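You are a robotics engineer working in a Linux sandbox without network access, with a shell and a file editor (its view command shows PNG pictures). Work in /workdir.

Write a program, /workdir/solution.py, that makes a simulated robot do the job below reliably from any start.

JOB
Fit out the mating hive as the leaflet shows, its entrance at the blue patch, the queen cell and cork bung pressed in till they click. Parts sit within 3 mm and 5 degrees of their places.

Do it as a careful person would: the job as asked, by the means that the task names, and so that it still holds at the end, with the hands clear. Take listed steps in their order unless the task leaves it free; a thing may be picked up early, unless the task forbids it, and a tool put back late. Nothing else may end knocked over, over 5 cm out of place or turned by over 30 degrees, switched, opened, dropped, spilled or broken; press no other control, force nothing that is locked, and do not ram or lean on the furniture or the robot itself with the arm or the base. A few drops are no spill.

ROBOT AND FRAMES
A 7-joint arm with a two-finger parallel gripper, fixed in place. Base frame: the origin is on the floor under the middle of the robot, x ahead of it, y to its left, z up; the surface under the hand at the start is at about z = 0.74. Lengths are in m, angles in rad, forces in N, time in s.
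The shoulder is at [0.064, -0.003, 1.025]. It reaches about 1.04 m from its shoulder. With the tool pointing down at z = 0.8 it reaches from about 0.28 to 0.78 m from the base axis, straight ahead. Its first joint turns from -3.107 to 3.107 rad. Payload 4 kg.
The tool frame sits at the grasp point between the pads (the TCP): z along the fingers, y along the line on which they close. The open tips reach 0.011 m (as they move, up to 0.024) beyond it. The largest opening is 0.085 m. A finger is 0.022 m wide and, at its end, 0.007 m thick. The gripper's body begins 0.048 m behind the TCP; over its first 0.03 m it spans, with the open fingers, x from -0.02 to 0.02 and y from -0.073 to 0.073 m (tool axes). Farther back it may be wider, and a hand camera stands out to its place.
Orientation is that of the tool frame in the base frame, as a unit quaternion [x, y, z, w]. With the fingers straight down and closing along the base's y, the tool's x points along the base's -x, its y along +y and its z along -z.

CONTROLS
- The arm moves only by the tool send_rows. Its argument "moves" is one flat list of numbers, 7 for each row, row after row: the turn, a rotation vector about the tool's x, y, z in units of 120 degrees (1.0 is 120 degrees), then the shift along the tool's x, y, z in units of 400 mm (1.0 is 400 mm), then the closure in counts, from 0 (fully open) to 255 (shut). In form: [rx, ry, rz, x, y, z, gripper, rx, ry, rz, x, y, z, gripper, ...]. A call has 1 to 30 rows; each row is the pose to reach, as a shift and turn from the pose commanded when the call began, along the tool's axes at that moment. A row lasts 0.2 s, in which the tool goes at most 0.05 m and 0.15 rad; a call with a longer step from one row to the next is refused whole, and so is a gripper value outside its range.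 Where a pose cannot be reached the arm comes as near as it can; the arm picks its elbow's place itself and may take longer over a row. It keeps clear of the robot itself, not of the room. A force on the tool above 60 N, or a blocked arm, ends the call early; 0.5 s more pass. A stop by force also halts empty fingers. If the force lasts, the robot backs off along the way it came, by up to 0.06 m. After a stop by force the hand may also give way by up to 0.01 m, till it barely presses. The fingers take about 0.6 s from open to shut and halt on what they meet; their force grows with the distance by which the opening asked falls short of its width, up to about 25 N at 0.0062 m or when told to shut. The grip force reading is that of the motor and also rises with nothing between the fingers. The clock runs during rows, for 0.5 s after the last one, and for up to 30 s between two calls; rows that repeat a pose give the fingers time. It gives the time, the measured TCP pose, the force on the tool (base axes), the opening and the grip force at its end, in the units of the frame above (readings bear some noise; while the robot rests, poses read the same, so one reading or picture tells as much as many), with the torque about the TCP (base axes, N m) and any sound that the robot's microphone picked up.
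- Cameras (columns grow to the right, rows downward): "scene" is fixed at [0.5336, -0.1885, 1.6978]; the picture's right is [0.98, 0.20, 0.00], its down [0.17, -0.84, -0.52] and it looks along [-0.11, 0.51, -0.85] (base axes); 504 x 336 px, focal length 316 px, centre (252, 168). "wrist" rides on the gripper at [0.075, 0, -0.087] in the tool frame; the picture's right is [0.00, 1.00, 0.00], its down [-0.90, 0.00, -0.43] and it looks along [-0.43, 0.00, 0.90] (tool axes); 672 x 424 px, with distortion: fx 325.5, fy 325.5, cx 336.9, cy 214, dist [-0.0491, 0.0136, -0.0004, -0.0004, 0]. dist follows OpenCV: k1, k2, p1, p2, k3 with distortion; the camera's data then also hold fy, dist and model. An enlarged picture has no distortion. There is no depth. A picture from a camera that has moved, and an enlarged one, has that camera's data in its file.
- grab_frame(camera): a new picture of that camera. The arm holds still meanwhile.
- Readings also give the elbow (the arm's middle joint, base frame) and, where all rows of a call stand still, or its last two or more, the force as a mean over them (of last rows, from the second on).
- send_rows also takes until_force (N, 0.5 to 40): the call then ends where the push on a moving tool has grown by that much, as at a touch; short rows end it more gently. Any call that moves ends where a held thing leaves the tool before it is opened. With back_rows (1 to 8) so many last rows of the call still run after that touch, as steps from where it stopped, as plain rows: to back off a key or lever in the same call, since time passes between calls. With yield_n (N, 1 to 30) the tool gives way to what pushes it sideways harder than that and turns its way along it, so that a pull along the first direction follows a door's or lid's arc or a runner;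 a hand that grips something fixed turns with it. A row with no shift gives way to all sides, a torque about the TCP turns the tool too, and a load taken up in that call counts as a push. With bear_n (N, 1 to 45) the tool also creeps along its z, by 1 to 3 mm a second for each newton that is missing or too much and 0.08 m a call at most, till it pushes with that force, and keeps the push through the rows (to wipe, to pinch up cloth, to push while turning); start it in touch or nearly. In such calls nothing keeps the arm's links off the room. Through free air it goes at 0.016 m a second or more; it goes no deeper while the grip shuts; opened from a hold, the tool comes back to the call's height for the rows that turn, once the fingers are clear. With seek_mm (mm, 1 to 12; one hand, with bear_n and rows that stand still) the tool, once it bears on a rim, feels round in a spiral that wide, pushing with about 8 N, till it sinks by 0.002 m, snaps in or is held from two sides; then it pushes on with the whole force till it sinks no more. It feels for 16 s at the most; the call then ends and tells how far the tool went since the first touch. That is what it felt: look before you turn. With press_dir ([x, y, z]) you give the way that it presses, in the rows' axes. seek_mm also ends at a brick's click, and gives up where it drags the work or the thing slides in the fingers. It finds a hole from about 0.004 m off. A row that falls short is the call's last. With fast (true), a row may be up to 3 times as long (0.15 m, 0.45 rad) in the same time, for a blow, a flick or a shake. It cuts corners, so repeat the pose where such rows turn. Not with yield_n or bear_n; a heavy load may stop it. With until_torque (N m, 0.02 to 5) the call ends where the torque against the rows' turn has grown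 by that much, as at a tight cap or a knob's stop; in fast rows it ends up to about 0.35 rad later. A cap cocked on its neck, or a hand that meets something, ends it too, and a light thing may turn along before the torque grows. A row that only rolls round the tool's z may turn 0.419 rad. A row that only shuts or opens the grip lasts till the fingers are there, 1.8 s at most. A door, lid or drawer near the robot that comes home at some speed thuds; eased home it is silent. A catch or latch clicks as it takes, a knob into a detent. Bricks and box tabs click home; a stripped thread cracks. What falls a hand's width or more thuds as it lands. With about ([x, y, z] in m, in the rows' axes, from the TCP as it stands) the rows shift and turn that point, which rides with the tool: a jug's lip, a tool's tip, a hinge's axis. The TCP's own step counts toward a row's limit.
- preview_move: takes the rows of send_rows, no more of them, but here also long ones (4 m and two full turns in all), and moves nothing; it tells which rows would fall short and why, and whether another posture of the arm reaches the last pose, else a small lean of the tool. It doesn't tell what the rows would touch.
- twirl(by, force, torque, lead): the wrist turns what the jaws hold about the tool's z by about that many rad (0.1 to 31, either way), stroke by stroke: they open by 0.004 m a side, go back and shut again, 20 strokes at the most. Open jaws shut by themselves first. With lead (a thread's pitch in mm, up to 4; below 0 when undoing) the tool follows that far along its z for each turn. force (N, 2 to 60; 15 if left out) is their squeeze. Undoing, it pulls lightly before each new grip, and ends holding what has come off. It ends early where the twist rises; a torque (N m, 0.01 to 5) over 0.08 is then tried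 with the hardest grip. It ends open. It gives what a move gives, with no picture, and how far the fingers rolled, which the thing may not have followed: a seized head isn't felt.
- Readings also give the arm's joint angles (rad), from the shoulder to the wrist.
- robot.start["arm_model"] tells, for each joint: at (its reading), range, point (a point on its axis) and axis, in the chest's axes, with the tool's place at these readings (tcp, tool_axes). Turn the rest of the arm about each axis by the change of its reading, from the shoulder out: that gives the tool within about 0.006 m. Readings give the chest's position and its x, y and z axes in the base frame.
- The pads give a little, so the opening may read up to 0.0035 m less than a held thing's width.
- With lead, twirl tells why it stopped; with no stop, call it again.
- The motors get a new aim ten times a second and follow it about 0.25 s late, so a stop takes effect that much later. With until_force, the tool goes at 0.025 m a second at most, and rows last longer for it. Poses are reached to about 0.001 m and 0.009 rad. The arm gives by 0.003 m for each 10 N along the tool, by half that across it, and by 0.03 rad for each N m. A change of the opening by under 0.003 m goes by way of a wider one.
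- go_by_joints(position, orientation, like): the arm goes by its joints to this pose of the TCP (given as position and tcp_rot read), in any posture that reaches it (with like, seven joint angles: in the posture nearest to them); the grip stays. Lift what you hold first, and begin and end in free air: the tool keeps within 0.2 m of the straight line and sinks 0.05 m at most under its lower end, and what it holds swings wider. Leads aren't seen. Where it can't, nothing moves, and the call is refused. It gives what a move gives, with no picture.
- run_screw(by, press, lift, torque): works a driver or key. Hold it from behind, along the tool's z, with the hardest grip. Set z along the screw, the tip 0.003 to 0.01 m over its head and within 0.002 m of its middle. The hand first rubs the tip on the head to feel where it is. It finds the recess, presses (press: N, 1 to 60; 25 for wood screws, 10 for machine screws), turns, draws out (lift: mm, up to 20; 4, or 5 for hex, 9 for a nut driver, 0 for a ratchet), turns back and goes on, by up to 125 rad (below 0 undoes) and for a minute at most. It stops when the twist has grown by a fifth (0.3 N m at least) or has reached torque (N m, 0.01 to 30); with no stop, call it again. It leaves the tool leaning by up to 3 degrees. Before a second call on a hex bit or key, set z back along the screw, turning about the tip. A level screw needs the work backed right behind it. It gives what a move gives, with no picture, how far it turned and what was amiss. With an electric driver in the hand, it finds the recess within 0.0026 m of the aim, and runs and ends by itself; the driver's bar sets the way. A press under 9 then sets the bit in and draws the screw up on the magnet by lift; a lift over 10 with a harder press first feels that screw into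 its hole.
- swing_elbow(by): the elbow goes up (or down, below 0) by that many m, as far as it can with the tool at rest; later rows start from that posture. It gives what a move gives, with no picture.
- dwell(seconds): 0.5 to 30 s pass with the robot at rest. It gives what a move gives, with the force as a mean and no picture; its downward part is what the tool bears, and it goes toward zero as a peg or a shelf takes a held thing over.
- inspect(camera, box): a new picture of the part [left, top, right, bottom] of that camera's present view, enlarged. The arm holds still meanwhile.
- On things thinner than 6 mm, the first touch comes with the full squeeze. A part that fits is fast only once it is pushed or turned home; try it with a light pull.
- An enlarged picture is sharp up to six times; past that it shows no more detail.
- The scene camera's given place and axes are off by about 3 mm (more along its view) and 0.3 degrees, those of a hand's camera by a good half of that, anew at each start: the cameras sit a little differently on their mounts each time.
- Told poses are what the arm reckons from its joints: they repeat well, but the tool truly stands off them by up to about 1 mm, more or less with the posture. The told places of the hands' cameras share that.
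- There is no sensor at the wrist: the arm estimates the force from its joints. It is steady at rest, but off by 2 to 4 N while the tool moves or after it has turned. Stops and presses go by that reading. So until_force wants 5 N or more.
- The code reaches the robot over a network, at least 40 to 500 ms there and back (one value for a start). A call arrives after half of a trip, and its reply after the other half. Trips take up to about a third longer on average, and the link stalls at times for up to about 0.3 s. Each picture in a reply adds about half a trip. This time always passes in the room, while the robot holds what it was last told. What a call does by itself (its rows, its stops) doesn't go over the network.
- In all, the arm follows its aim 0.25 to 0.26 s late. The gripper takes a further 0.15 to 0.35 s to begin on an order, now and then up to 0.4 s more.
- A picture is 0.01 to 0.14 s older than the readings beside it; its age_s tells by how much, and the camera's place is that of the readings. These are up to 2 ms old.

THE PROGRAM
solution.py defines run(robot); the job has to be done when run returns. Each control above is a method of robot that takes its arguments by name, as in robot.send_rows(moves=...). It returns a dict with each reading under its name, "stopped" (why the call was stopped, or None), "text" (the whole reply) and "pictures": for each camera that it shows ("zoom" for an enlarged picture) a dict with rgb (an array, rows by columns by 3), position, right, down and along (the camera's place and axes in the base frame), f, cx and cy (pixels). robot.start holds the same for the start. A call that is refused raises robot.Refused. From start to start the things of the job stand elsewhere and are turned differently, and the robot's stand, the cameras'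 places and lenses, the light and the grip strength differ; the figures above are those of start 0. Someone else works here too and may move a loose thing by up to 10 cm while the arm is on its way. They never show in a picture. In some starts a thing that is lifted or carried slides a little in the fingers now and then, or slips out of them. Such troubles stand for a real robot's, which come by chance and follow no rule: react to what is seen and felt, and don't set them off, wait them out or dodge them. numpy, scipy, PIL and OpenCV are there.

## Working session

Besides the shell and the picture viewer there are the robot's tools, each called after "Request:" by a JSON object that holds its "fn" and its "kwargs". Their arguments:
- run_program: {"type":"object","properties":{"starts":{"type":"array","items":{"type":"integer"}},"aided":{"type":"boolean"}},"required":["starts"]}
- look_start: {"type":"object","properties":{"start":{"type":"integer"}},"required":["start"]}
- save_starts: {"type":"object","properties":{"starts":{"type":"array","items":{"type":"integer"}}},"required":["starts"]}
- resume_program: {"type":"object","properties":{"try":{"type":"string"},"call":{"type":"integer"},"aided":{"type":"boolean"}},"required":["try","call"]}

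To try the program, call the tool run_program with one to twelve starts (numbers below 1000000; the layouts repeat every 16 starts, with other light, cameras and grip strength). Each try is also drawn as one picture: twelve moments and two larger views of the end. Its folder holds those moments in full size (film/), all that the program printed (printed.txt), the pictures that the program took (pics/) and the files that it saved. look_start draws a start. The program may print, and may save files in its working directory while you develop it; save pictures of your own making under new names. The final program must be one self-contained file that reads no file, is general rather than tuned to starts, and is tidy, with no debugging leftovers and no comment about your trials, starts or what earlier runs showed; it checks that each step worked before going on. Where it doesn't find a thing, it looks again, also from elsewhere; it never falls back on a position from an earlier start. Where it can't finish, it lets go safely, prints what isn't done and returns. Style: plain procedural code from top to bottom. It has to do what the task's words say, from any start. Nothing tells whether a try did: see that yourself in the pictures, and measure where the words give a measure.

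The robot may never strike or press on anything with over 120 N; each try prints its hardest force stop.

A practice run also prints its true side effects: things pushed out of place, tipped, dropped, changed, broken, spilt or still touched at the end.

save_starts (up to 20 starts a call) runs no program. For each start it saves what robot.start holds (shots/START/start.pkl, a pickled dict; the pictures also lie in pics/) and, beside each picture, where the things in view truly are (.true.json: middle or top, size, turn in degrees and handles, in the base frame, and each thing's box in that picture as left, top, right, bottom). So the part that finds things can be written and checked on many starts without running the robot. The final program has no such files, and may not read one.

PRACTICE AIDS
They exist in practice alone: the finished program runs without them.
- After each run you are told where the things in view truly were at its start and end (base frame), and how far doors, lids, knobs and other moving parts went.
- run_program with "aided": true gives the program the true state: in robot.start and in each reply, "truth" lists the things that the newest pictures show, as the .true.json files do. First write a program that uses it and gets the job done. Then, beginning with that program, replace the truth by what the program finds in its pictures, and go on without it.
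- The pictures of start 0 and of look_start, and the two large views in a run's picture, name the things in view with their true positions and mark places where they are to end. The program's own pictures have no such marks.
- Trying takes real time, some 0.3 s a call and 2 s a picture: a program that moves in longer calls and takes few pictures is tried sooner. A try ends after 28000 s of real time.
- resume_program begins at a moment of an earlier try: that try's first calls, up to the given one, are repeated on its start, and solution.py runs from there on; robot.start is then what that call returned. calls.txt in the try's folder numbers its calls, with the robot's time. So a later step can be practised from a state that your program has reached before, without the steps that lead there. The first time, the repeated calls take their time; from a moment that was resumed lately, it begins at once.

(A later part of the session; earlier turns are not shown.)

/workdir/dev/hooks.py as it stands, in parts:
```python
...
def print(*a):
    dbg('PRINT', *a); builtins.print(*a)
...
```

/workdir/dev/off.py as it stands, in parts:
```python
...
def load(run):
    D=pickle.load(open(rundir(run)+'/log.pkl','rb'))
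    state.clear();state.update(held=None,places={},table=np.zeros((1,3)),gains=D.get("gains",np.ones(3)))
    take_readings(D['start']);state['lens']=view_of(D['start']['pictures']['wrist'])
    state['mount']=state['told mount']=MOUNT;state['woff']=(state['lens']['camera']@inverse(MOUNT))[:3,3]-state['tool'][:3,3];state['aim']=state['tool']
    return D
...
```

Request:
{"fn": "run_program", "kwargs": {"starts": [144,145,146,147,148,149,150,151,152,153,154,155]}}

```text
start 144: the program ran to its end; ended at 1248 s after 774 calls; force stops 0; side effects: none; picture: runs/028_start144/film.png
truly, at the start (base frame, m): hive body middle [0.164, 0.793, 0.79], turned 131.0 degrees; floor grille middle [0.201, 0.41, 0.748], turned -50.0 degrees; feeder tub middle [0.41, 0.248, 0.786], turned -43.0 degrees; comb frame middle [0.58, 0.346, 0.788], turned -45.0 degrees; fondant block middle [0.341, 0.273, 0.78], turned -47.0 degrees; comb frame middle [0.608, 0.318, 0.788], turned -45.0 degrees; comb frame middle [0.636, 0.29, 0.788], turned -45.0 degrees; comb frame middle [0.665, 0.261, 0.788], turned -45.0 degrees; entrance gate middle [0.269, 0.332, 0.771], turned -45.0 degrees; comb frame middle [0.693, 0.233, 0.788], turned -45.0 degrees; crown board middle [0.551, 0.117, 0.753], turned -43.0 degrees; hive roof middle [0.051, 0.634, 0.769], turned -45.0 degrees; queen excluder middle [0.726, 0.2, 0.796], turned -45.0 degrees; queen cell middle [0.258, 0.463, 0.762], turned 45.0 degrees; cork bung middle [0.335, 0.386, 0.75], turned 36.0 degrees; leaflet middle [0.604, 0.614, 0.873], turned -38.0 degrees
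truly, at the end (base frame, m): hive body middle [0.437, 0.481, 0.82], turned -45.0 degrees; entrance gate middle [0.366, 0.459, 0.796], turned -45.0 degrees; hive roof middle [0.441, 0.484, 0.891], turned -45.0 degrees; leaflet middle [0.604, 0.614, 0.873], turned -38.0 degrees
The hive is fitted out.

start 145: the program ran to its end; ended at 1499 s after 855 calls; force stops 0; side effects: none; picture: runs/028_start145/film.png
truly, at the start (base frame, m): hive body middle [0.271, 0.647, 0.79], turned -44.0 degrees; floor grille middle [0.238, 0.383, 0.748], turned -49.0 degrees; feeder tub middle [0.47, 0.197, 0.786], turned -53.0 degrees; comb frame middle [0.615, 0.311, 0.788], turned -45.0 degrees; fondant block middle [0.395, 0.269, 0.78], turned -50.0 degrees; comb frame middle [0.644, 0.283, 0.788], turned -45.0 degrees; comb frame middle [0.672, 0.254, 0.788], turned -45.0 degrees; comb frame middle [0.7, 0.226, 0.788], turned -45.0 degrees; entrance gate middle [0.304, 0.297, 0.771], turned -45.0 degrees; comb frame middle [0.728, 0.198, 0.788], turned -45.0 degrees; crown board middle [0.632, 0.07, 0.753], turned -47.0 degrees; hive roof middle [0.113, 0.562, 0.769], turned -45.0 degrees; queen excluder middle [0.762, 0.164, 0.796], turned -45.0 degrees; queen cell middle [0.308, 0.355, 0.759], turned 67.0 degrees; cork bung middle [0.39, 0.349, 0.75], turned 159.0 degrees
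truly, at the end (base frame, m): hive body middle [0.474, 0.445, 0.82], turned -45.0 degrees; entrance gate middle [0.403, 0.422, 0.796], turned -45.0 degrees; hive roof middle [0.478, 0.449, 0.891], turned -45.0 degrees; leaflet middle [0.689, 0.563, 0.873], turned -52.0 degrees
The hive is fitted out.

start 146: the program ran to its end; ended at 1422 s after 856 calls; force stops 0; side effects: none; picture: runs/028_start146/film.png
truly, at the start (base frame, m): hive body middle [0.532, 0.32, 0.79], turned -87.0 degrees; floor grille middle [0.285, 0.168, 0.748], turned -100.0 degrees; feeder tub middle [0.303, -0.105, 0.786], turned 91.0 degrees; comb frame middle [0.505, -0.165, 0.788], turned -90.0 degrees; fondant block middle [0.333, -0.034, 0.78], turned -84.0 degrees; comb frame middle [0.505, -0.205, 0.788], turned -90.0 degrees; comb frame middle [0.505, -0.245, 0.788], turned -90.0 degrees; comb frame middle [0.505, -0.285, 0.788], turned -90.0 degrees; entrance gate middle [0.275, 0.045, 0.771], turned -90.0 degrees; comb frame middle [0.505, -0.325, 0.788], turned -90.0 degrees; crown board middle [0.346, -0.312, 0.753], turned -88.0 degrees; hive roof middle [0.338, 0.399, 0.769], turned -89.0 degrees; queen excluder middle [0.505, -0.372, 0.796], turned -90.0 degrees; queen cell middle [0.363, 0.07, 0.759], turned -57.0 degrees; cork bung middle [0.366, 0.039, 0.75], turned -8.0 degrees; leaflet middle [0.78, 0.011, 0.873], turned -106.0 degrees
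truly, at the end (base frame, m): hive body middle [0.5, 0.031, 0.82], turned -90.0 degrees; entrance gate middle [0.434, 0.065, 0.796], turned 90.0 degrees; hive roof middle [0.506, 0.032, 0.891], turned -90.0 degrees; leaflet middle [0.78, 0.011, 0.873], turned -106.0 degrees
The hive is fitted out.

start 147: the program ran to its end; ended at 1562 s after 799 calls; force stops 0; side effects: none; picture: runs/028_start147/film.png
truly, at the start (base frame, m): hive body middle [0.241, 0.764, 0.79], turned -46.0 degrees; floor grille middle [0.226, 0.416, 0.748], turned -49.0 degrees; feeder tub middle [0.446, 0.209, 0.786], turned -48.0 degrees; comb frame middle [0.58, 0.346, 0.788], turned -45.0 degrees; fondant block middle [0.369, 0.329, 0.78], turned -62.0 degrees; comb frame middle [0.608, 0.318, 0.788], turned -45.0 degrees; comb frame middle [0.636, 0.29, 0.788], turned -45.0 degrees; comb frame middle [0.665, 0.262, 0.788], turned -45.0 degrees; entrance gate middle [0.269, 0.332, 0.771], turned -45.0 degrees; comb frame middle [0.693, 0.233, 0.788], turned -45.0 degrees; crown board middle [0.615, 0.072, 0.753], turned -38.0 degrees; hive roof middle [0.07, 0.641, 0.769], turned -41.0 degrees; queen excluder middle [0.726, 0.2, 0.796], turned -45.0 degrees; queen cell middle [0.235, 0.579, 0.759], turned -128.0 degrees; cork bung middle [0.453, 0.651, 0.75], turned 95.0 degrees
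truly, at the end (base frame, m): hive body middle [0.438, 0.482, 0.82], turned -45.0 degrees; entrance gate middle [0.366, 0.46, 0.796], turned -45.0 degrees; hive roof middle [0.442, 0.485, 0.891], turned -45.0 degrees; leaflet middle [0.681, 0.633, 0.873], turned -43.0 degrees
The hive is fitted out.

start 148: the program ran to its end; ended at 1159 s after 729 calls; force stops 0; side effects: none; picture: runs/028_start148/film.png
truly, at the start (base frame, m): hive body middle [0.332, 0.832, 0.79], turned -27.0 degrees; floor grille middle [0.232, 0.414, 0.748], turned -55.0 degrees; feeder tub middle [0.435, 0.191, 0.786], turned -49.0 degrees; comb frame middle [0.615, 0.311, 0.788], turned -45.0 degrees; fondant block middle [0.381, 0.243, 0.78], turned -47.0 degrees; comb frame middle [0.644, 0.283, 0.788], turned -45.0 degrees; comb frame middle [0.672, 0.254, 0.788], turned -45.0 degrees; comb frame middle [0.7, 0.226, 0.788], turned -45.0 degrees; entrance gate middle [0.304, 0.297, 0.771], turned -45.0 degrees; comb frame middle [0.728, 0.198, 0.788], turned -45.0 degrees; crown board middle [0.593, 0.066, 0.753], turned -45.0 degrees; hive roof middle [0.111, 0.606, 0.769], turned -48.0 degrees; queen excluder middle [0.762, 0.164, 0.796], turned -45.0 degrees; queen cell middle [0.33, 0.416, 0.759], turned -45.0 degrees; cork bung middle [0.374, 0.338, 0.75], turned -4.0 degrees; leaflet middle [0.669, 0.565, 0.873], turned -51.0 degrees
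truly, at the end (base frame, m): hive body middle [0.472, 0.445, 0.82], turned -45.0 degrees; entrance gate middle [0.401, 0.423, 0.796], turned -45.0 degrees; hive roof middle [0.476, 0.449, 0.891], turned -45.0 degrees; leaflet middle [0.669, 0.565, 0.873], turned -51.0 degrees
The hive is fitted out.

start 149: the program ran to its end; ended at 1056 s after 667 calls; force stops 0; side effects: none; picture: runs/028_start149/film.png
truly, at the start (base frame, m): hive body middle [0.604, 0.423, 0.79], turned 9.0 degrees; floor grille middle [0.282, 0.144, 0.748], turned -95.0 degrees; feeder tub middle [0.335, -0.135, 0.786], turned -99.0 degrees; comb frame middle [0.505, -0.165, 0.788], turned -90.0 degrees; fondant block middle [0.339, -0.032, 0.78], turned -76.0 degrees; comb frame middle [0.505, -0.205, 0.788], turned -90.0 degrees; comb frame middle [0.505, -0.245, 0.788], turned -90.0 degrees; comb frame middle [0.505, -0.285, 0.788], turned -90.0 degrees; entrance gate middle [0.275, 0.045, 0.771], turned -90.0 degrees; comb frame middle [0.505, -0.325, 0.788], turned -90.0 degrees; crown board middle [0.332, -0.335, 0.753], turned -81.0 degrees; hive roof middle [0.321, 0.369, 0.769], turned 83.0 degrees; queen excluder middle [0.505, -0.372, 0.796], turned -90.0 degrees; queen cell middle [0.36, 0.145, 0.762], turned 0.0 degrees; cork bung middle [0.358, 0.047, 0.75], turned -69.0 degrees
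truly, at the end (base frame, m): hive body middle [0.5, 0.03, 0.82], turned -90.0 degrees; entrance gate middle [0.435, 0.065, 0.796], turned 90.0 degrees; hive roof middle [0.505, 0.031, 0.891], turned 90.0 degrees; leaflet middle [0.759, 0.052, 0.873], turned -98.0 degrees
The hive is fitted out.

start 150: the program ran to its end; ended at 726 s after 436 calls; force stops 0; side effects: none; picture: runs/028_start150/film.png
truly, at the start (base frame, m): hive body middle [0.218, 0.747, 0.79], turned -42.0 degrees; floor grille middle [0.156, 0.445, 0.748], turned 49.0 degrees; feeder tub middle [0.368, 0.283, 0.786], turned -45.0 degrees; comb frame middle [0.544, 0.382, 0.788], turned -45.0 degrees; fondant block middle [0.334, 0.345, 0.78], turned -53.0 degrees; comb frame middle [0.573, 0.354, 0.788], turned -45.0 degrees; comb frame middle [0.601, 0.325, 0.788], turned -45.0 degrees; comb frame middle [0.629, 0.297, 0.788], turned -45.0 degrees; entrance gate middle [0.233, 0.368, 0.771], turned -45.0 degrees; comb frame middle [0.658, 0.269, 0.788], turned -45.0 degrees; crown board middle [0.52, 0.165, 0.753], turned -51.0 degrees; hive roof middle [0.044, 0.652, 0.769], turned -46.0 degrees; queen excluder middle [0.691, 0.235, 0.796], turned -45.0 degrees; queen cell middle [0.223, 0.499, 0.762], turned 45.0 degrees; cork bung middle [0.317, 0.425, 0.75], turned -33.0 degrees
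truly, at the end (base frame, m): hive body middle [0.402, 0.516, 0.82], turned -45.0 degrees; floor grille middle [0.382, 0.545, 0.772], turned 135.0 degrees; feeder tub middle [0.472, 0.456, 0.816], turned -45.0 degrees; comb frame middle [0.336, 0.591, 0.828], turned -45.0 degrees; fondant block middle [0.47, 0.455, 0.814], turned -45.0 degrees; comb frame middle [0.586, 0.436, 0.771], turned 45.0 degrees; comb frame middle [0.601, 0.325, 0.788], turned -45.0 degrees; comb frame middle [0.629, 0.297, 0.788], turned -45.0 degrees; entrance gate middle [0.331, 0.494, 0.796], turned -45.0 degrees; comb frame middle [0.658, 0.269, 0.788], turned -45.0 degrees; crown board middle [0.52, 0.165, 0.753], turned -51.0 degrees; hive roof middle [0.044, 0.652, 0.769], turned -46.0 degrees; queen excluder middle [0.447, 0.479, 0.818], turned -45.0 degrees; queen cell middle [0.223, 0.499, 0.762], turned 45.0 degrees; cork bung middle [0.317, 0.425, 0.75], turned -33.0 degrees; leaflet middle [0.555, 0.701, 0.873], turned -43.0 degrees
Not fitted: frame 2, frame 3, frame 4, frame 5, crown, cell, bung, roof

start 151: the program ran to its end; ended at 1331 s after 693 calls; force stops 0; side effects: none; picture: runs/028_start151/film.png
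truly, at the start (base frame, m): hive body middle [0.24, 0.836, 0.79], turned -116.0 degrees; floor grille middle [0.169, 0.387, 0.748], turned -29.0 degrees; feeder tub middle [0.359, 0.21, 0.786], turned -54.0 degrees; comb frame middle [0.545, 0.311, 0.788], turned -45.0 degrees; fondant block middle [0.309, 0.269, 0.78], turned -46.0 degrees; comb frame middle [0.573, 0.283, 0.788], turned -45.0 degrees; comb frame middle [0.601, 0.254, 0.788], turned -45.0 degrees; comb frame middle [0.629, 0.226, 0.788], turned -45.0 degrees; entrance gate middle [0.233, 0.297, 0.771], turned -45.0 degrees; comb frame middle [0.658, 0.198, 0.788], turned -45.0 degrees; crown board middle [0.527, 0.091, 0.753], turned -44.0 degrees; hive roof middle [0.046, 0.62, 0.769], turned -49.0 degrees; queen excluder middle [0.691, 0.164, 0.796], turned -45.0 degrees; queen cell middle [0.209, 0.462, 0.759], turned -158.0 degrees; cork bung middle [0.304, 0.34, 0.75], turned 46.0 degrees
truly, at the end (base frame, m): hive body middle [0.403, 0.446, 0.82], turned -45.0 degrees; hive roof middle [0.406, 0.45, 0.891], turned -45.0 degrees; leaflet middle [0.62, 0.643, 0.873], turned -33.0 degrees
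The hive is fitted out.

start 152: the program ran to its end; ended at 1233 s after 700 calls; force stops 0; side effects: none; picture: runs/028_start152/film.png
truly, at the start (base frame, m): hive body middle [0.594, 0.338, 0.79], turned 87.0 degrees; floor grille middle [0.332, 0.094, 0.748], turned -88.0 degrees; feeder tub middle [0.379, -0.195, 0.786], turned -101.0 degrees; comb frame middle [0.555, -0.215, 0.788], turned -90.0 degrees; fondant block middle [0.393, -0.089, 0.78], turned -91.0 degrees; comb frame middle [0.555, -0.255, 0.788], turned -90.0 degrees; comb frame middle [0.555, -0.295, 0.788], turned -90.0 degrees; comb frame middle [0.555, -0.335, 0.788], turned -90.0 degrees; entrance gate middle [0.325, -0.005, 0.771], turned -90.0 degrees; comb frame middle [0.555, -0.375, 0.788], turned -90.0 degrees; crown board middle [0.382, -0.388, 0.753], turned -93.0 degrees; hive roof middle [0.376, 0.313, 0.769], turned -92.0 degrees; queen excluder middle [0.555, -0.422, 0.796], turned -90.0 degrees; queen cell middle [0.481, 0.191, 0.759], turned -173.0 degrees; cork bung middle [0.421, -0.015, 0.75], turned 41.0 degrees
truly, at the end (base frame, m): hive body middle [0.551, -0.021, 0.82], turned -90.0 degrees; entrance gate middle [0.484, 0.015, 0.796], turned 90.0 degrees; hive roof middle [0.556, -0.021, 0.891], turned 90.0 degrees; leaflet middle [0.836, -0.021, 0.873], turned -85.0 degrees
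The hive is fitted out.

start 153: the program ran to its end; ended at 698 s after 568 calls; force stops 0; side effects: none; picture: runs/028_start153/film.png
truly, at the start (base frame, m): hive body middle [0.299, 0.761, 0.79], turned -60.0 degrees; floor grille middle [0.28, 0.339, 0.748], turned -45.0 degrees; feeder tub middle [0.482, 0.188, 0.786], turned -51.0 degrees; comb frame middle [0.651, 0.276, 0.788], turned -45.0 degrees; fondant block middle [0.419, 0.229, 0.78], turned -37.0 degrees; comb frame middle [0.679, 0.247, 0.788], turned -45.0 degrees; comb frame middle [0.707, 0.219, 0.788], turned -45.0 degrees; comb frame middle [0.735, 0.191, 0.788], turned -45.0 degrees; entrance gate middle [0.339, 0.262, 0.771], turned -45.0 degrees; comb frame middle [0.764, 0.162, 0.788], turned -45.0 degrees; crown board middle [0.616, 0.055, 0.753], turned -50.0 degrees; hive roof middle [0.096, 0.665, 0.769], turned -44.0 degrees; queen excluder middle [0.797, 0.129, 0.796], turned -45.0 degrees; queen cell middle [0.267, 0.534, 0.759], turned -103.0 degrees; cork bung middle [0.346, 0.518, 0.75], turned -115.0 degrees; leaflet middle [0.722, 0.491, 0.873], turned -49.0 degrees
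truly, at the end (base frame, m): hive body middle [0.299, 0.761, 0.79], turned -60.0 degrees; floor grille middle [0.28, 0.339, 0.748], turned -45.0 degrees; feeder tub middle [0.482, 0.188, 0.786], turned -51.0 degrees; comb frame middle [0.651, 0.276, 0.788], turned -45.0 degrees; fondant block middle [0.419, 0.229, 0.78], turned -37.0 degrees; comb frame middle [0.679, 0.247, 0.788], turned -45.0 degrees; comb frame middle [0.707, 0.219, 0.788], turned -45.0 degrees; comb frame middle [0.735, 0.191, 0.788], turned -45.0 degrees; entrance gate middle [0.339, 0.262, 0.771], turned -45.0 degrees; comb frame middle [0.764, 0.162, 0.788], turned -45.0 degrees; crown board middle [0.616, 0.055, 0.753], turned -50.0 degrees; hive roof middle [0.096, 0.665, 0.769], turned -44.0 degrees; queen excluder middle [0.797, 0.129, 0.796], turned -45.0 degrees; queen cell middle [0.267, 0.534, 0.759], turned -103.0 degrees; cork bung middle [0.346, 0.518, 0.75], turned -115.0 degrees
Not fitted: grille, body, gate, excluder, tub, fondant, frame 1, frame 2, frame 3, frame 4, frame 5, crown, cell, bung, roof

start 154: the program ran to its end; ended at 1687 s after 934 calls; force stops 0; side effects: none; picture: runs/028_start154/film.png
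truly, at the start (base frame, m): hive body middle [0.596, 0.391, 0.79], turned 86.0 degrees; floor grille middle [0.343, 0.141, 0.748], turned -101.0 degrees; feeder tub middle [0.354, -0.195, 0.786], turned -117.0 degrees; comb frame middle [0.555, -0.215, 0.788], turned -90.0 degrees; fondant block middle [0.387, -0.072, 0.78], turned -136.0 degrees; comb frame middle [0.555, -0.255, 0.788], turned -90.0 degrees; comb frame middle [0.555, -0.295, 0.788], turned -90.0 degrees; comb frame middle [0.555, -0.335, 0.788], turned -90.0 degrees; entrance gate middle [0.325, -0.005, 0.771], turned -90.0 degrees; comb frame middle [0.555, -0.375, 0.788], turned -90.0 degrees; crown board middle [0.374, -0.446, 0.753], turned -97.0 degrees; hive roof middle [0.379, 0.372, 0.769], turned 89.0 degrees; queen excluder middle [0.555, -0.422, 0.796], turned -90.0 degrees; queen cell middle [0.45, 0.133, 0.759], turned -10.0 degrees; cork bung middle [0.405, 0.023, 0.75], turned 4.0 degrees; leaflet middle [0.843, 0.029, 0.873], turned -81.0 degrees
truly, at the end (base frame, m): hive body middle [0.55, -0.019, 0.82], turned -90.0 degrees; entrance gate middle [0.483, 0.016, 0.796], turned -90.0 degrees; hive roof middle [0.555, -0.019, 0.891], turned -90.0 degrees; leaflet middle [0.843, 0.029, 0.873], turned -81.0 degrees
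The hive is fitted out.

start 155: the program ran to its end; ended at 998 s after 692 calls; force stops 0; side effects: none; picture: runs/028_start155/film.png
truly, at the start (base frame, m): hive body middle [0.193, 0.729, 0.79], turned -49.0 degrees; floor grille middle [0.15, 0.386, 0.748], turned -41.0 degrees; feeder tub middle [0.638, 0.379, 0.786], turned -137.0 degrees; comb frame middle [0.544, 0.311, 0.788], turned -45.0 degrees; fondant block middle [0.346, 0.224, 0.78], turned -46.0 degrees; comb frame middle [0.573, 0.283, 0.788], turned -45.0 degrees; comb frame middle [0.601, 0.255, 0.788], turned -45.0 degrees; comb frame middle [0.629, 0.226, 0.788], turned -45.0 degrees; entrance gate middle [0.233, 0.297, 0.771], turned -45.0 degrees; comb frame middle [0.658, 0.198, 0.788], turned -45.0 degrees; crown board middle [0.523, 0.083, 0.753], turned -41.0 degrees; hive roof middle [0.039, 0.602, 0.769], turned -53.0 degrees; queen excluder middle [0.691, 0.165, 0.796], turned -45.0 degrees; queen cell middle [0.223, 0.428, 0.762], turned 45.0 degrees; cork bung middle [0.316, 0.313, 0.75], turned 133.0 degrees
truly, at the end (base frame, m): hive body middle [0.402, 0.445, 0.82], turned -45.0 degrees; entrance gate middle [0.331, 0.423, 0.796], turned -45.0 degrees; hive roof middle [0.405, 0.45, 0.891], turned -45.0 degrees; leaflet middle [0.615, 0.641, 0.873], turned -53.0 degrees
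The hive is fitted out.
```

View /workdir/runs/028_start153/film.png

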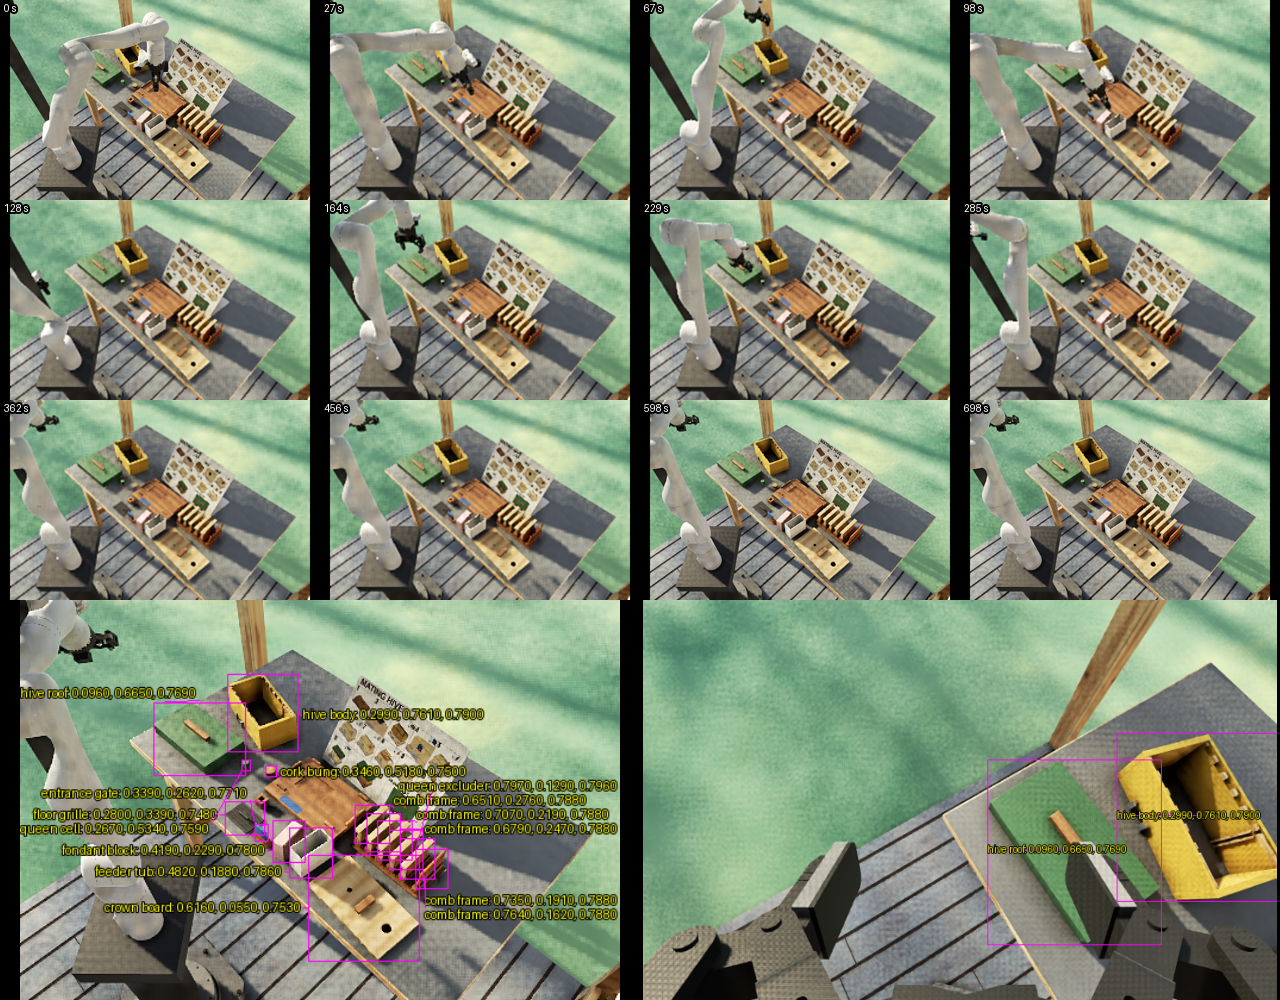

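View /workdir/runs/028_start150/film.png

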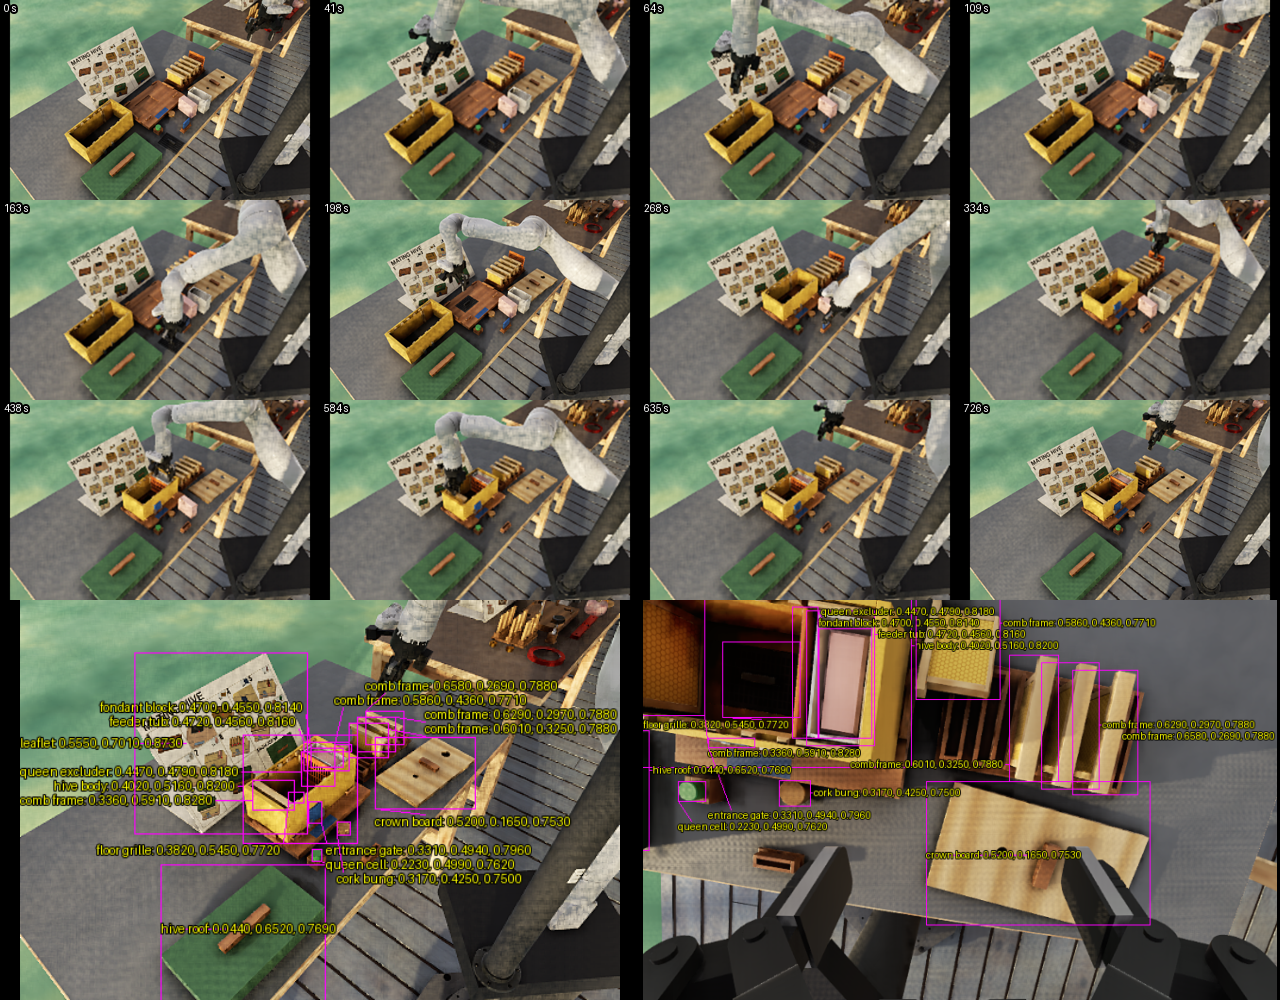

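```bash
cd /workdir; ls runs/028_start153 runs/028_start153/pics | head -30; ls runs/028_start153/pics | wc -l; head -60 runs/028_start153/calls.txt | cut -c1-160
```

```text
runs/028_start153:
calls.txt
film
film.png
pics
printed.txt
solution.py

runs/028_start153/pics:
000_scene.json
000_scene.png
000_wrist.json
000_wrist.png
006_zoom.json
006_zoom.png
011_zoom.json
011_zoom.png
014_zoom.json
014_zoom.png
016_zoom.json
016_zoom.png
020_zoom.json
020_zoom.png
023_zoom.json
023_zoom.png
028_zoom.json
028_zoom.png
032_zoom.json
032_zoom.png
037_zoom.json
84
1 1.1 s send_rows
2 9.1 s go_by_joints
3 11.2 s send_rows
4 12.4 s dwell
5 12.7 s inspect
6 15.6 s send_rows
7 17.8 s send_rows
8 19.0 s dwell
9 19.2 s inspect
10 21.1 s dwell
11 21.4 s inspect
12 22.7 s dwell
13 22.9 s inspect
14 25.8 s send_rows
15 27.0 s dwell
16 27.3 s inspect
17 30.3 s send_rows
18 31.5 s dwell
19 31.8 s inspect
20 34.6 s send_rows
21 35.9 s send_rows
22 37.1 s dwell
23 37.4 s inspect
24 41.6 s send_rows
25 42.9 s dwell
26 43.1 s inspect
27 46.5 s send_rows
28 48.1 s send_rows
29 49.3 s dwell
30 49.5 s inspect
31 52.4 s send_rows
32 53.7 s dwell
33 53.9 s inspect
34 57.0 s send_rows
35 58.2 s dwell
36 58.4 s inspect
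37 59.4 s grab_frame
38 66.7 s send_rows
39 68.7 s send_rows
40 69.9 s dwell
41 70.1 s inspect
42 74.6 s send_rows
43 76.0 s send_rows
44 77.2 s dwell
45 77.4 s inspect
46 84.8 s send_rows
47 86.3 s send_rows
48 87.6 s dwell
49 87.8 s inspect
50 92.6 s send_rows
51 93.8 s dwell
52 94.0 s inspect
53 98.5 s send_rows
54 100.2 s send_rows
55 101.4 s dwell
56 101.7 s inspect
57 104.9 s send_rows
58 106.3 s send_rows
59 107.5 s dwell
60 107.7 s inspect
```

```bash
cd /workdir; sed -n 60,260p runs/028_start153/calls.txt | awk '{printf "%s:%s:%s ", $1,$2,substr($4,1,4)}'; echo; python3 - <<'E'
import json,glob,numpy as np
for f in sorted(glob.glob('/workdir/runs/028_start153/pics/*.json')):
    d=json.load(open(f)); print(f.split('/')[-1][:8], np.round(d['position'],2), np.round(d['along'],2), np.round(d['right'],2), round(d['f']))
E
```

```text
60:107.7:insp 61:114.0:send 62:115.5:send 63:116.7:dwel 64:116.9:insp 65:121.1:send 66:122.4:dwel 67:122.6:insp 68:128.1:send 69:129.4:swin 70:130.4:send 71:131.4:swin 72:132.3:send 73:133.3:send 74:134.3:swin 75:135.2:send 76:136.2:swin 77:137.2:send 78:138.2:swin 79:139.3:send 80:140.3:swin 81:141.2:send 82:142.2:send 83:143.2:swin 84:144.1:send 85:145.1:swin 86:147.0:send 87:148.0:swin 88:152.7:send 89:154.2:send 90:156.2:swin 91:160.6:send 92:163.5:go_b 93:167.5:send 94:169.4:send 95:170.6:dwel 96:170.8:insp 97:175.5:send 98:176.7:dwel 99:176.9:insp 100:181.6:send 101:183.5:send 102:184.8:dwel 103:184.9:insp 104:188.6:send 105:189.8:dwel 106:190.0:insp 107:193.5:send 108:194.7:dwel 109:194.9:insp 110:196.7:send 111:198.0:dwel 112:198.2:insp 113:204.1:send 114:205.4:send 115:206.6:dwel 116:206.9:insp 117:212.5:send 118:213.8:dwel 119:214.0:insp 120:216.8:send 121:219.0:send 122:220.2:dwel 123:220.4:insp 124:223.9:send 125:225.1:dwel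 126:225.3:insp 127:228.7:send 128:230.0:dwel 129:230.2:insp 130:233.5:send 131:234.8:dwel 132:235.1:insp 133:239.8:send 134:241.0:dwel 135:241.2:insp 136:246.2:send 137:248.0:send 138:249.2:dwel 139:249.4:insp 140:255.4:send 141:257.3:send 142:258.5:dwel 143:258.7:insp 144:262.4:send 145:263.6:dwel 146:263.8:insp 147:270.5:send 148:273.8:send 149:276.6:send 150:278.6:send 151:281.7:send 152:283.3:send 153:285.4:send 154:289.0:send 155:290.9:send 156:294.6:send 157:296.5:send 158:300.4:send 159:302.2:send 160:304.4:send 161:308.4:send 162:310.4:send 163:311.7:dwel 164:311.9:insp 165:317.3:send 166:318.7:swin 167:320.1:send 168:321.3:dwel 169:321.5:insp 170:327.4:send 171:329.1:send 172:330.6:swin 173:331.8:dwel 174:332.0:insp 175:338.8:send 176:339.8:swin 177:341.9:send 178:348.1:go_b 179:352.3:send 180:353.4:swin 181:355.4:send 182:361.8:go_b 183:362.9:send 184:364.1:send 185:365.3:send 186:366.4:send 187:367.6:send 188:369.6:go_b 189:370.8:send 190:371.9:send 191:373.1:send 192:374.2:send 193:375.4:send 194:377.4:go_b 195:378.5:send 196:379.7:send 197:388.1:send 198:389.2:send 199:390.4:send 200:392.4:go_b 201:393.6:send 202:394.7:send 203:396.0:send 204:397.1:send 205:398.2:send 206:400.4:go_b 207:401.6:send 208:402.7:send 209:403.9:send 210:405.1:send 211:406.2:send 212:408.2:go_b 213:409.4:send 214:410.6:send 215:411.8:send 216:412.9:send 217:414.0:send 218:416.0:go_b 219:417.2:send 220:418.4:send 221:419.5:send 222:420.7:send 223:421.8:send 224:423.9:go_b 225:425.1:send 226:426.3:send 227:427.5:send 228:428.6:send 229:429.8:send 230:430.9:send 231:432.1:send 232:434.1:go_b 233:435.3:send 234:436.6:send 235:437.8:send 236:438.9:send 237:440.0:send 238:441.2:send 239:442.3:send 240:444.4:go_b 241:445.6:send 242:446.7:send 243:447.9:send 244:449.1:send 245:450.2:send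 246:452.3:go_b 247:453.5:send 248:454.8:send 249:456.0:send 250:457.4:send 251:458.5:send 252:460.5:go_b 253:461.7:send 254:462.8:send 255:464.0:send 256:465.1:send 257:466.3:send 258:468.5:go_b 259:469.7:send 260:470.8:send 
000_scen [ 0.51 -0.55  1.93] [-0.    0.63 -0.78] [1. 0. 0.] 416
000_wris [0.41 0.24 1.17] [ 0.43  0.   -0.9 ] [0. 1. 0.] 326
006_zoom [0.48 0.24 1.26] [-0.15 -0.09 -0.98] [ 0.49 -0.87  0.  ] 310
011_zoom [0.5  0.4  1.13] [-0.13 -0.12 -0.98] [ 0.67 -0.74  0.  ] 566
014_zoom [0.5  0.4  1.13] [-0.13 -0.12 -0.98] [ 0.67 -0.74  0.  ] 508
016_zoom [0.5  0.4  1.13] [-0.13 -0.12 -0.98] [ 0.67 -0.74  0.  ] 632
020_zoom [0.49 0.22 1.21] [-0.15 -0.08 -0.99] [ 0.45 -0.89  0.  ] 310
023_zoom [0.71 0.01 1.21] [-0.17 -0.   -0.98] [ 0.01 -1.   -0.  ] 310
028_zoom [0.71 0.22 1.21] [-0.03 -0.01 -1.  ] [ 0.32 -0.95  0.  ] 310
032_zoom [0.44 0.62 1.21] [-0.01 -0.02 -1.  ] [ 0.85 -0.52  0.  ] 310
037_zoom [0.25 0.72 1.19] [ 0.03  0.11 -0.99] [ 0.97 -0.25 -0.  ] 310
041_zoom [0.13 0.64 1.21] [-0.01 -0.17 -0.99] [ 0.99 -0.11  0.  ] 310
044_zoom [0.32 0.41 1.21] [-0.09 -0.14 -0.99] [ 0.85 -0.53 -0.  ] 310
045_scen [ 0.51 -0.55  1.93] [-0.    0.63 -0.78] [1. 0. 0.] 416
050_zoom [0.29 0.71 1.15] [-0.01 -0.02 -1.  ] [ 0.95 -0.3  -0.  ] 421
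055_zoom [0.1  0.66 1.14] [-0.01 -0.17 -0.99] [ 1.   -0.06  0.  ] 424
060_zoom [0.62 0.05 1.11] [-0.17 -0.02 -0.99] [ 0.1  -0.99 -0.  ] 452
064_zoom [0.72 0.2  1.14] [-0.16 -0.05 -0.99] [ 0.29 -0.96  0.  ] 481
069_zoom [0.48 0.19 1.1 ] [-0.15 -0.07 -0.99] [ 0.4  -0.91  0.  ] 641
074_zoom [0.42 0.23 1.08] [-0.14 -0.09 -0.99] [ 0.53 -0.84  0.  ] 730
079_zoom [0.26 0.18 1.03] [ 0.24  0.44 -0.86] [-0.92 -0.18 -0.35] 1164
083_zoom [0.28 0.34 1.05] [-0.07  0.15 -0.99] [-0.89 -0.46 -0.  ] 743
117_zoom [0.3  0.75 1.04] [-0.11  0.06 -0.99] [ 0.47 -0.88 -0.1 ] 1007
121_zoom [0.52 0.41 1.16] [-0.16  0.01 -0.99] [-0.05 -1.    0.  ] 310
126_zoom [0.3  0.75 1.04] [-0.1   0.06 -0.99] [ 0.47 -0.88 -0.1 ] 1030
129_zoom [0.54 0.56 1.05] [-0.16 -0.01 -0.99] [ 0.09 -1.   -0.  ] 738
133_zoom [0.18 0.55 1.05] [-0.14 -0.09 -0.99] [ 0.54 -0.84  0.  ] 755
136_zoom [0.19 0.56 1.05] [-0.14 -0.09 -0.99] [ 0.53 -0.85  0.  ] 759
141_zoom [0.83 0.36 1.14] [ 0.1   0.1  -0.99] [ 0.19 -0.98 -0.08] 310
144_zoom [0.29 0.72 1.15] [-0.04  0.   -1.  ] [ 0.85 -0.53 -0.04] 310
149_zoom [0.3  0.75 1.04] [-0.04 -0.   -1.  ] [ 0.85 -0.53 -0.04] 785
152_zoom [0.54 0.56 1.05] [-0.14 -0.1  -0.99] [ 0.57 -0.82 -0.  ] 957
156_zoom [0.21 0.52 1.05] [-0.08 -0.15 -0.99] [ 0.86 -0.51  0.  ] 787
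159_zoom [0.51 0.54 1.05] [-0.13 -0.1  -0.99] [ 0.58 -0.81  0.01] 1020
163_zoom [0.31 0.05 1.16] [-0.14  0.09 -0.99] [-0.55 -0.84  0.  ] 310
167_zoom [0.61 0.63 1.11] [ 0.13  0.33 -0.94] [ 0.13 -0.94 -0.31] 310
172_zoom [0.3  0.75 1.04] [-0.11  0.06 -0.99] [ 0.47 -0.88 -0.1 ] 1020
175_zoom [0.54 0.56 1.05] [-0.17 -0.01 -0.99] [ 0.09 -1.   -0.  ] 743
226_zoom [0.1  0.41 1.16] [-0.14  0.1  -0.99] [-0.57 -0.82  0.  ] 310
232_zoom [0.72 0.05 1.16] [-0.05  0.16 -0.99] [-0.94 -0.33 -0.  ] 310
237_zoom [0.54 0.56 1.05] [-0.16  0.03 -0.99] [-0.17 -0.98  0.  ] 715
503_scen [ 0.51 -0.55  1.93] [-0.    0.63 -0.78] [1. 0. 0.] 416
```

```bash
cd /workdir; cat dev/p3.py
```

```text
# ---------------------------------------------------------------- moving the arm

SHOULDER = np.array([60.0, 0.0, 1025.0])
UPPER_ARM, FOREARM, HAND = 421.0, 314.5, 309.5


def take_readings(reply):
    tool = shift(*(np.array(reply["position"]) * 1000))
    tool[:3, :3] = Rotation.from_quat(reply["tcp_rot"]).as_matrix()
    state.update(tool=tool, opening=reply["opening"] * 1000, joints=reply["joint angles"],
                 force=np.array(reply["wrist_force"]), reply=reply)
    if any(line.startswith("heard") and ("snap" in line or "click" in line) for line in reply["text"].splitlines()):
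        state["clicked"] = True


def order(control, **arguments):
    """Use one of the robot's controls.  Gives why it was refused or stopped early, or None."""
    try:
        take_readings(getattr(state["robot"], control)(**arguments))
    except state["robot"].Refused:
        return "refused"
    return state["reply"]["stopped"]


def posture(pose, reserve=7):
    """Joint angles for a pose with the elbow up, or None if it leaves the arm less than that reserve of bend."""
    wrist = pose[:3, 3] - HAND * pose[:3, 2] - SHOULDER
    span = length(wrist)
    if not 243 + reserve < span < 733 - reserve or length(wrist[:2]) < 150:
        return None
    rise = 90 - angle_between(wrist, UP)
    shoulder = 90 - rise - np.degrees(np.arccos((UPPER_ARM ** 2 + span ** 2 - FOREARM ** 2) / (2 * UPPER_ARM * span)))
    elbow = np.degrees(np.arccos((span ** 2 - UPPER_ARM ** 2 - FOREARM ** 2) / (2 * UPPER_ARM * FOREARM)))
    local = turn(y=-shoulder - elbow) @ turn(z=-heading(wrist)) @ pose
    twist, bend = -heading(local[:3, 2]), angle_between(local[:3, 2], UP)
    if bend > 120 - reserve:
        return None
    if abs(twist) > 105:
        twist, bend = wrap(twist + 180), -bend
    roll = wrap(180 + twist - heading((turn(y=-bend) @ turn(z=twist) @ local)[:3, 0]))
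    return np.array([heading(wrist), shoulder, 0, elbow, twist, bend, roll - twist])


def polar(pose):
    """A pose as bearing, radius, height, roll, and lean across and along the radius."""
    spoke = pose[:3, 3] - SHOULDER
    local = turn(z=-heading(spoke)) @ pose
    lean = unit(np.cross(-UP, local[:3, 2])) * angle_between(-UP, local[:3, 2])
    roll = heading((turn(*-lean) @ local)[:3, 0])
    return np.array([heading(spoke), length(spoke[:2]), pose[2, 3], roll, lean[0], lean[1]])


def from_polar(values):
    bearing, radius, height, roll, lean_x, lean_y = values
    return (shift(*SHOULDER[:2]) @ turn(z=bearing) @ shift(radius, 0, height)
            @ turn(lean_x, lean_y) @ turn(z=roll) @ DOWN)


def send(poses, **options):
    """Send the tool through the poses.  Gives why it stopped early, or None."""
    for first in range(0, len(poses), 30):
        batch, moves = poses[first:first + 30], []
        for pose in batch:
            step = inverse(state["aim"]) @ pose
            moves += [*(rotation_of(step) / 120), *(step[:3, 3] / 400), state["closure"]]
        stopped = order("send_rows", moves=[float(value) for value in moves], **options)
        if stopped:
            line = [blend(a, b, share) for a, b in zip([state["aim"]] + batch, batch) for share in np.linspace(0, 1, 60)]
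            nearest = min(line, key=lambda pose: pose_gap(pose, state["tool"]))
            state["aim"] = nearest if pose_gap(nearest, state["tool"]) < 3 else state["tool"]
            return stopped
        state["aim"] = batch[-1]
    return None


def pose_gap(a, b):
    """How far apart two poses are; a degree counts as 2 mm."""
    return float(np.hypot(length(a[:3, 3] - b[:3, 3]), 2 * length(rotation_of(inverse(a) @ b))))


def paced(path, stride):
    """Rows along a path that start and end gently."""
    cost = np.cumsum([0] + [max(length(a[:3, 3] - b[:3, 3]) / stride, length(rotation_of(inverse(a) @ b)) / 7.5, 1e-6)
                            for a, b in zip(path, path[1:])])
    count = 1
    while True:
        speeds = np.minimum(np.minimum(np.arange(count) + 1, count - np.arange(count)) / 3, 1)
        if speeds.sum() >= cost[-1]:
            break
        count += 1
    marks = np.interp(np.cumsum(speeds) / speeds.sum() * cost[-1], cost, np.arange(len(path)))
    legs = np.minimum(marks.astype(int), len(path) - 2)
    return [blend(path[leg], path[leg + 1], mark - leg) for leg, mark in zip(legs, marks)]


def move(pose, stride=25.0, rest=0, **options):
    """Go straight to a pose."""
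    return send(paced([state["aim"], pose], stride) + [pose] * rest, **options)


def feel(pose, force=7.0, stride=4.0):
    """Go slowly toward a pose till something pushes back."""
    count = int(np.ceil(pose_gap(state["aim"], pose) / stride + 1e-6))
    return send([blend(state["aim"], pose, (k + 1) / count) for k in range(count)], until_force=force)


def grip(opening):
    state["closure"] = float(np.clip(255 * (1 - opening / 85), 0, 255))
    send([state["aim"]] * 2)


def moving_skin():
    """Points on the hand and on what it holds, in the tool's frame."""
    skin = hand_model(max(state["opening"], 85 * (1 - state["closure"] / 255)))["skin"][::3]
    if state["held"]:
        name, in_hand = state["held"]
        skin = np.concatenate([skin, apply(in_hand, skin_of(name))])
    return skin


def free_air(points, margin):
    return points[:, 2].min() >= TABLE + min(margin, 15) and clearance(points, enough=margin) >= margin


def passable(pose, skin, margin):
    """Whether the hand may pass through a pose; less is asked close to where it is now."""
    near = pose_gap(pose, state["aim"]) < 30
    return (near or posture(pose, 2) is not None) and free_air(apply(pose, skin), margin - 3 * near)


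def route(goal):
    """A free way to the goal, as two paths: up and round the robot with the hand fairly upright, and down."""
    start, end, skin = polar(state["aim"]), polar(goal), moving_skin()
    roll = np.degrees(state["joints"][4] + state["joints"][6])
    start[3] = roll + wrap(start[3] - roll)
    if abs(start[3] + wrap(end[3] - start[3])) < 195:
        end[3] = start[3] + wrap(end[3] - start[3])
    detours = sorted((lift + cost, lift, radius) for lift in (0, 20, 45, 70, 100, 140, 190, 250)
                     for radius, cost in ((900, 0), (600, 10), (500, 75), (420, 150)))
    for margin in (15, 8, 3) if state["held"] else (30, 15, 8, 3):
        for _, lift, radius in detours:
            corners = np.array([start, start, start, end, end, end])
            corners[1:5, 2] = max(start[2], end[2]) + lift
            corners[2:4, 1] = corners[2:4, 1].clip(None, radius)
            if length((start - end)[[0, 4, 5]]) > 15:
                corners[2:4, 4:] *= 16 / np.maximum(length(corners[2:4, 4:]), 16)[:, None]
            for k in (1, 4):
                while posture(from_polar(corners[k])) is None and corners[k, 2] > corners[0 if k == 1 else 5, 2]:
                    corners[k, 2] -= 10
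            legs = []
            for a, b in zip(corners, corners[1:]):
                count = int((np.abs(b - a) / (2.5, 20, 20, 6, 5, 5)).max()) + 2
                legs.append([from_polar(values) for values in np.linspace(a, b, count)])
                if 1 < len(legs) < 5 and not all(passable(pose, skin, margin) for pose in legs[-1]):
                    break
            else:
                return [sum(legs[:4], []), legs[4]]
    return None


def go_by_joints(pose):
    """Let the arm find a fresh posture with the elbow up."""
    stopped = order("go_by_joints", position=(pose[:3, 3] / 1000).tolist(),
                    orientation=Rotation.from_matrix(pose[:3, :3]).as_quat().tolist(),
                    like=np.radians(posture(pose)).clip(-2.9, 2.9).tolist())
    state["aim"] = state["tool"] if stopped else pose
    return not stopped


def unwind():
    """Rise well above all things, and let the arm find a fresh posture there with the elbow up."""
    bearing, _, _, roll, _, _ = polar(state["aim"])
    height = 1180 if state["held"] else 1130
    send(paced(sum(route(from_polar((bearing, 430, height, roll, 0, 0))) or [[state["aim"]] * 2], []), 30.0))
    dbg('UNWIND', np.degrees(state["joints"]).round())
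    state["aim"] = state["tool"]
    for radius, rise, lean in ((430, 0, 0), (480, 25, -10), (520, 50, -30), (540, 70, -45), (400, 10, 0)):
        if state["tool"][2, 3] < height - 50 or go_by_joints(from_polar((bearing, radius, height + rise, 0, 0, lean))):
            break


def travel(goal, opening=None):
    """Go to a pose through free air, and tell whether the tool got there."""
    if opening is not None:
        state["closure"] = 255 * (1 - opening / 85)
    stride = 30.0 if state["held"] else 45.0
    for attempt in range(4):
        joints = np.abs(np.degrees(state["joints"]))
        straight = pose_gap(shift(z=goal[2, 3] - state["aim"][2, 3]) @ state["aim"], goal) < 12
        if attempt == 2 or attempt < 2 and not straight and (joints[4] > 125 or joints[2] > 60):
            unwind()
            straight = False
        paths = [[state["aim"], goal]] if straight else route(goal)
        if paths is None:
            return False
        for path in paths if pose_gap(paths[0][-1], goal) > 5 else [sum(paths, [])]:
            if send(paced(path, stride) + path[-1:] * 2):
                return False
            if pose_gap(state["tool"], path[-1]) > 8:
                break
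        if abs(np.degrees(state["joints"][2])) > 25 and abs(np.degrees(state["joints"][6])) < 135:
            order("swing_elbow", by=0.4)
            dbg('  elbow', np.degrees(state["joints"]).round(), brief(inverse(goal) @ state["tool"]))
        if pose_gap(state["tool"], goal) < 2:
            return True
        state["aim"] = state["tool"]
    return False


def viewpoint(target, distance, direction=UP, aim=10.0):
    """A tool pose from which the camera sees the target from about the given direction."""
    inward = unit(np.r_[SHOULDER[:2] - target[:2], 0])
    roll_now, choices = polar(state["aim"])[3], []
    for slant in (0, 0.15, -0.15, 0.3, -0.3, 0.5, 0.8):
        ray = -unit(unit(direction) + slant * inward)
        lean = turn(*(unit(np.cross(-UP, ray)) * angle_between(-UP, ray)))
        for roll in range(-120, 121, 15):
            camera = shift(*(target - distance * ray)) @ lean @ turn(z=heading(-inward) + roll - 90) @ DOWN @ turn(x=-aim)
            pose = camera @ inverse(state["mount"])
            if posture(pose) is not None:
                choices.append((200 * abs(slant) + 0.1 * abs(roll - roll_now) + angle_between(pose[:3, 2], -UP), pose))
    for _, pose in sorted(choices, key=lambda choice: choice[0]):
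        if clearance(apply(pose, hand_model(85)["skin"][::3])) > 20:
            return pose
    return None
```

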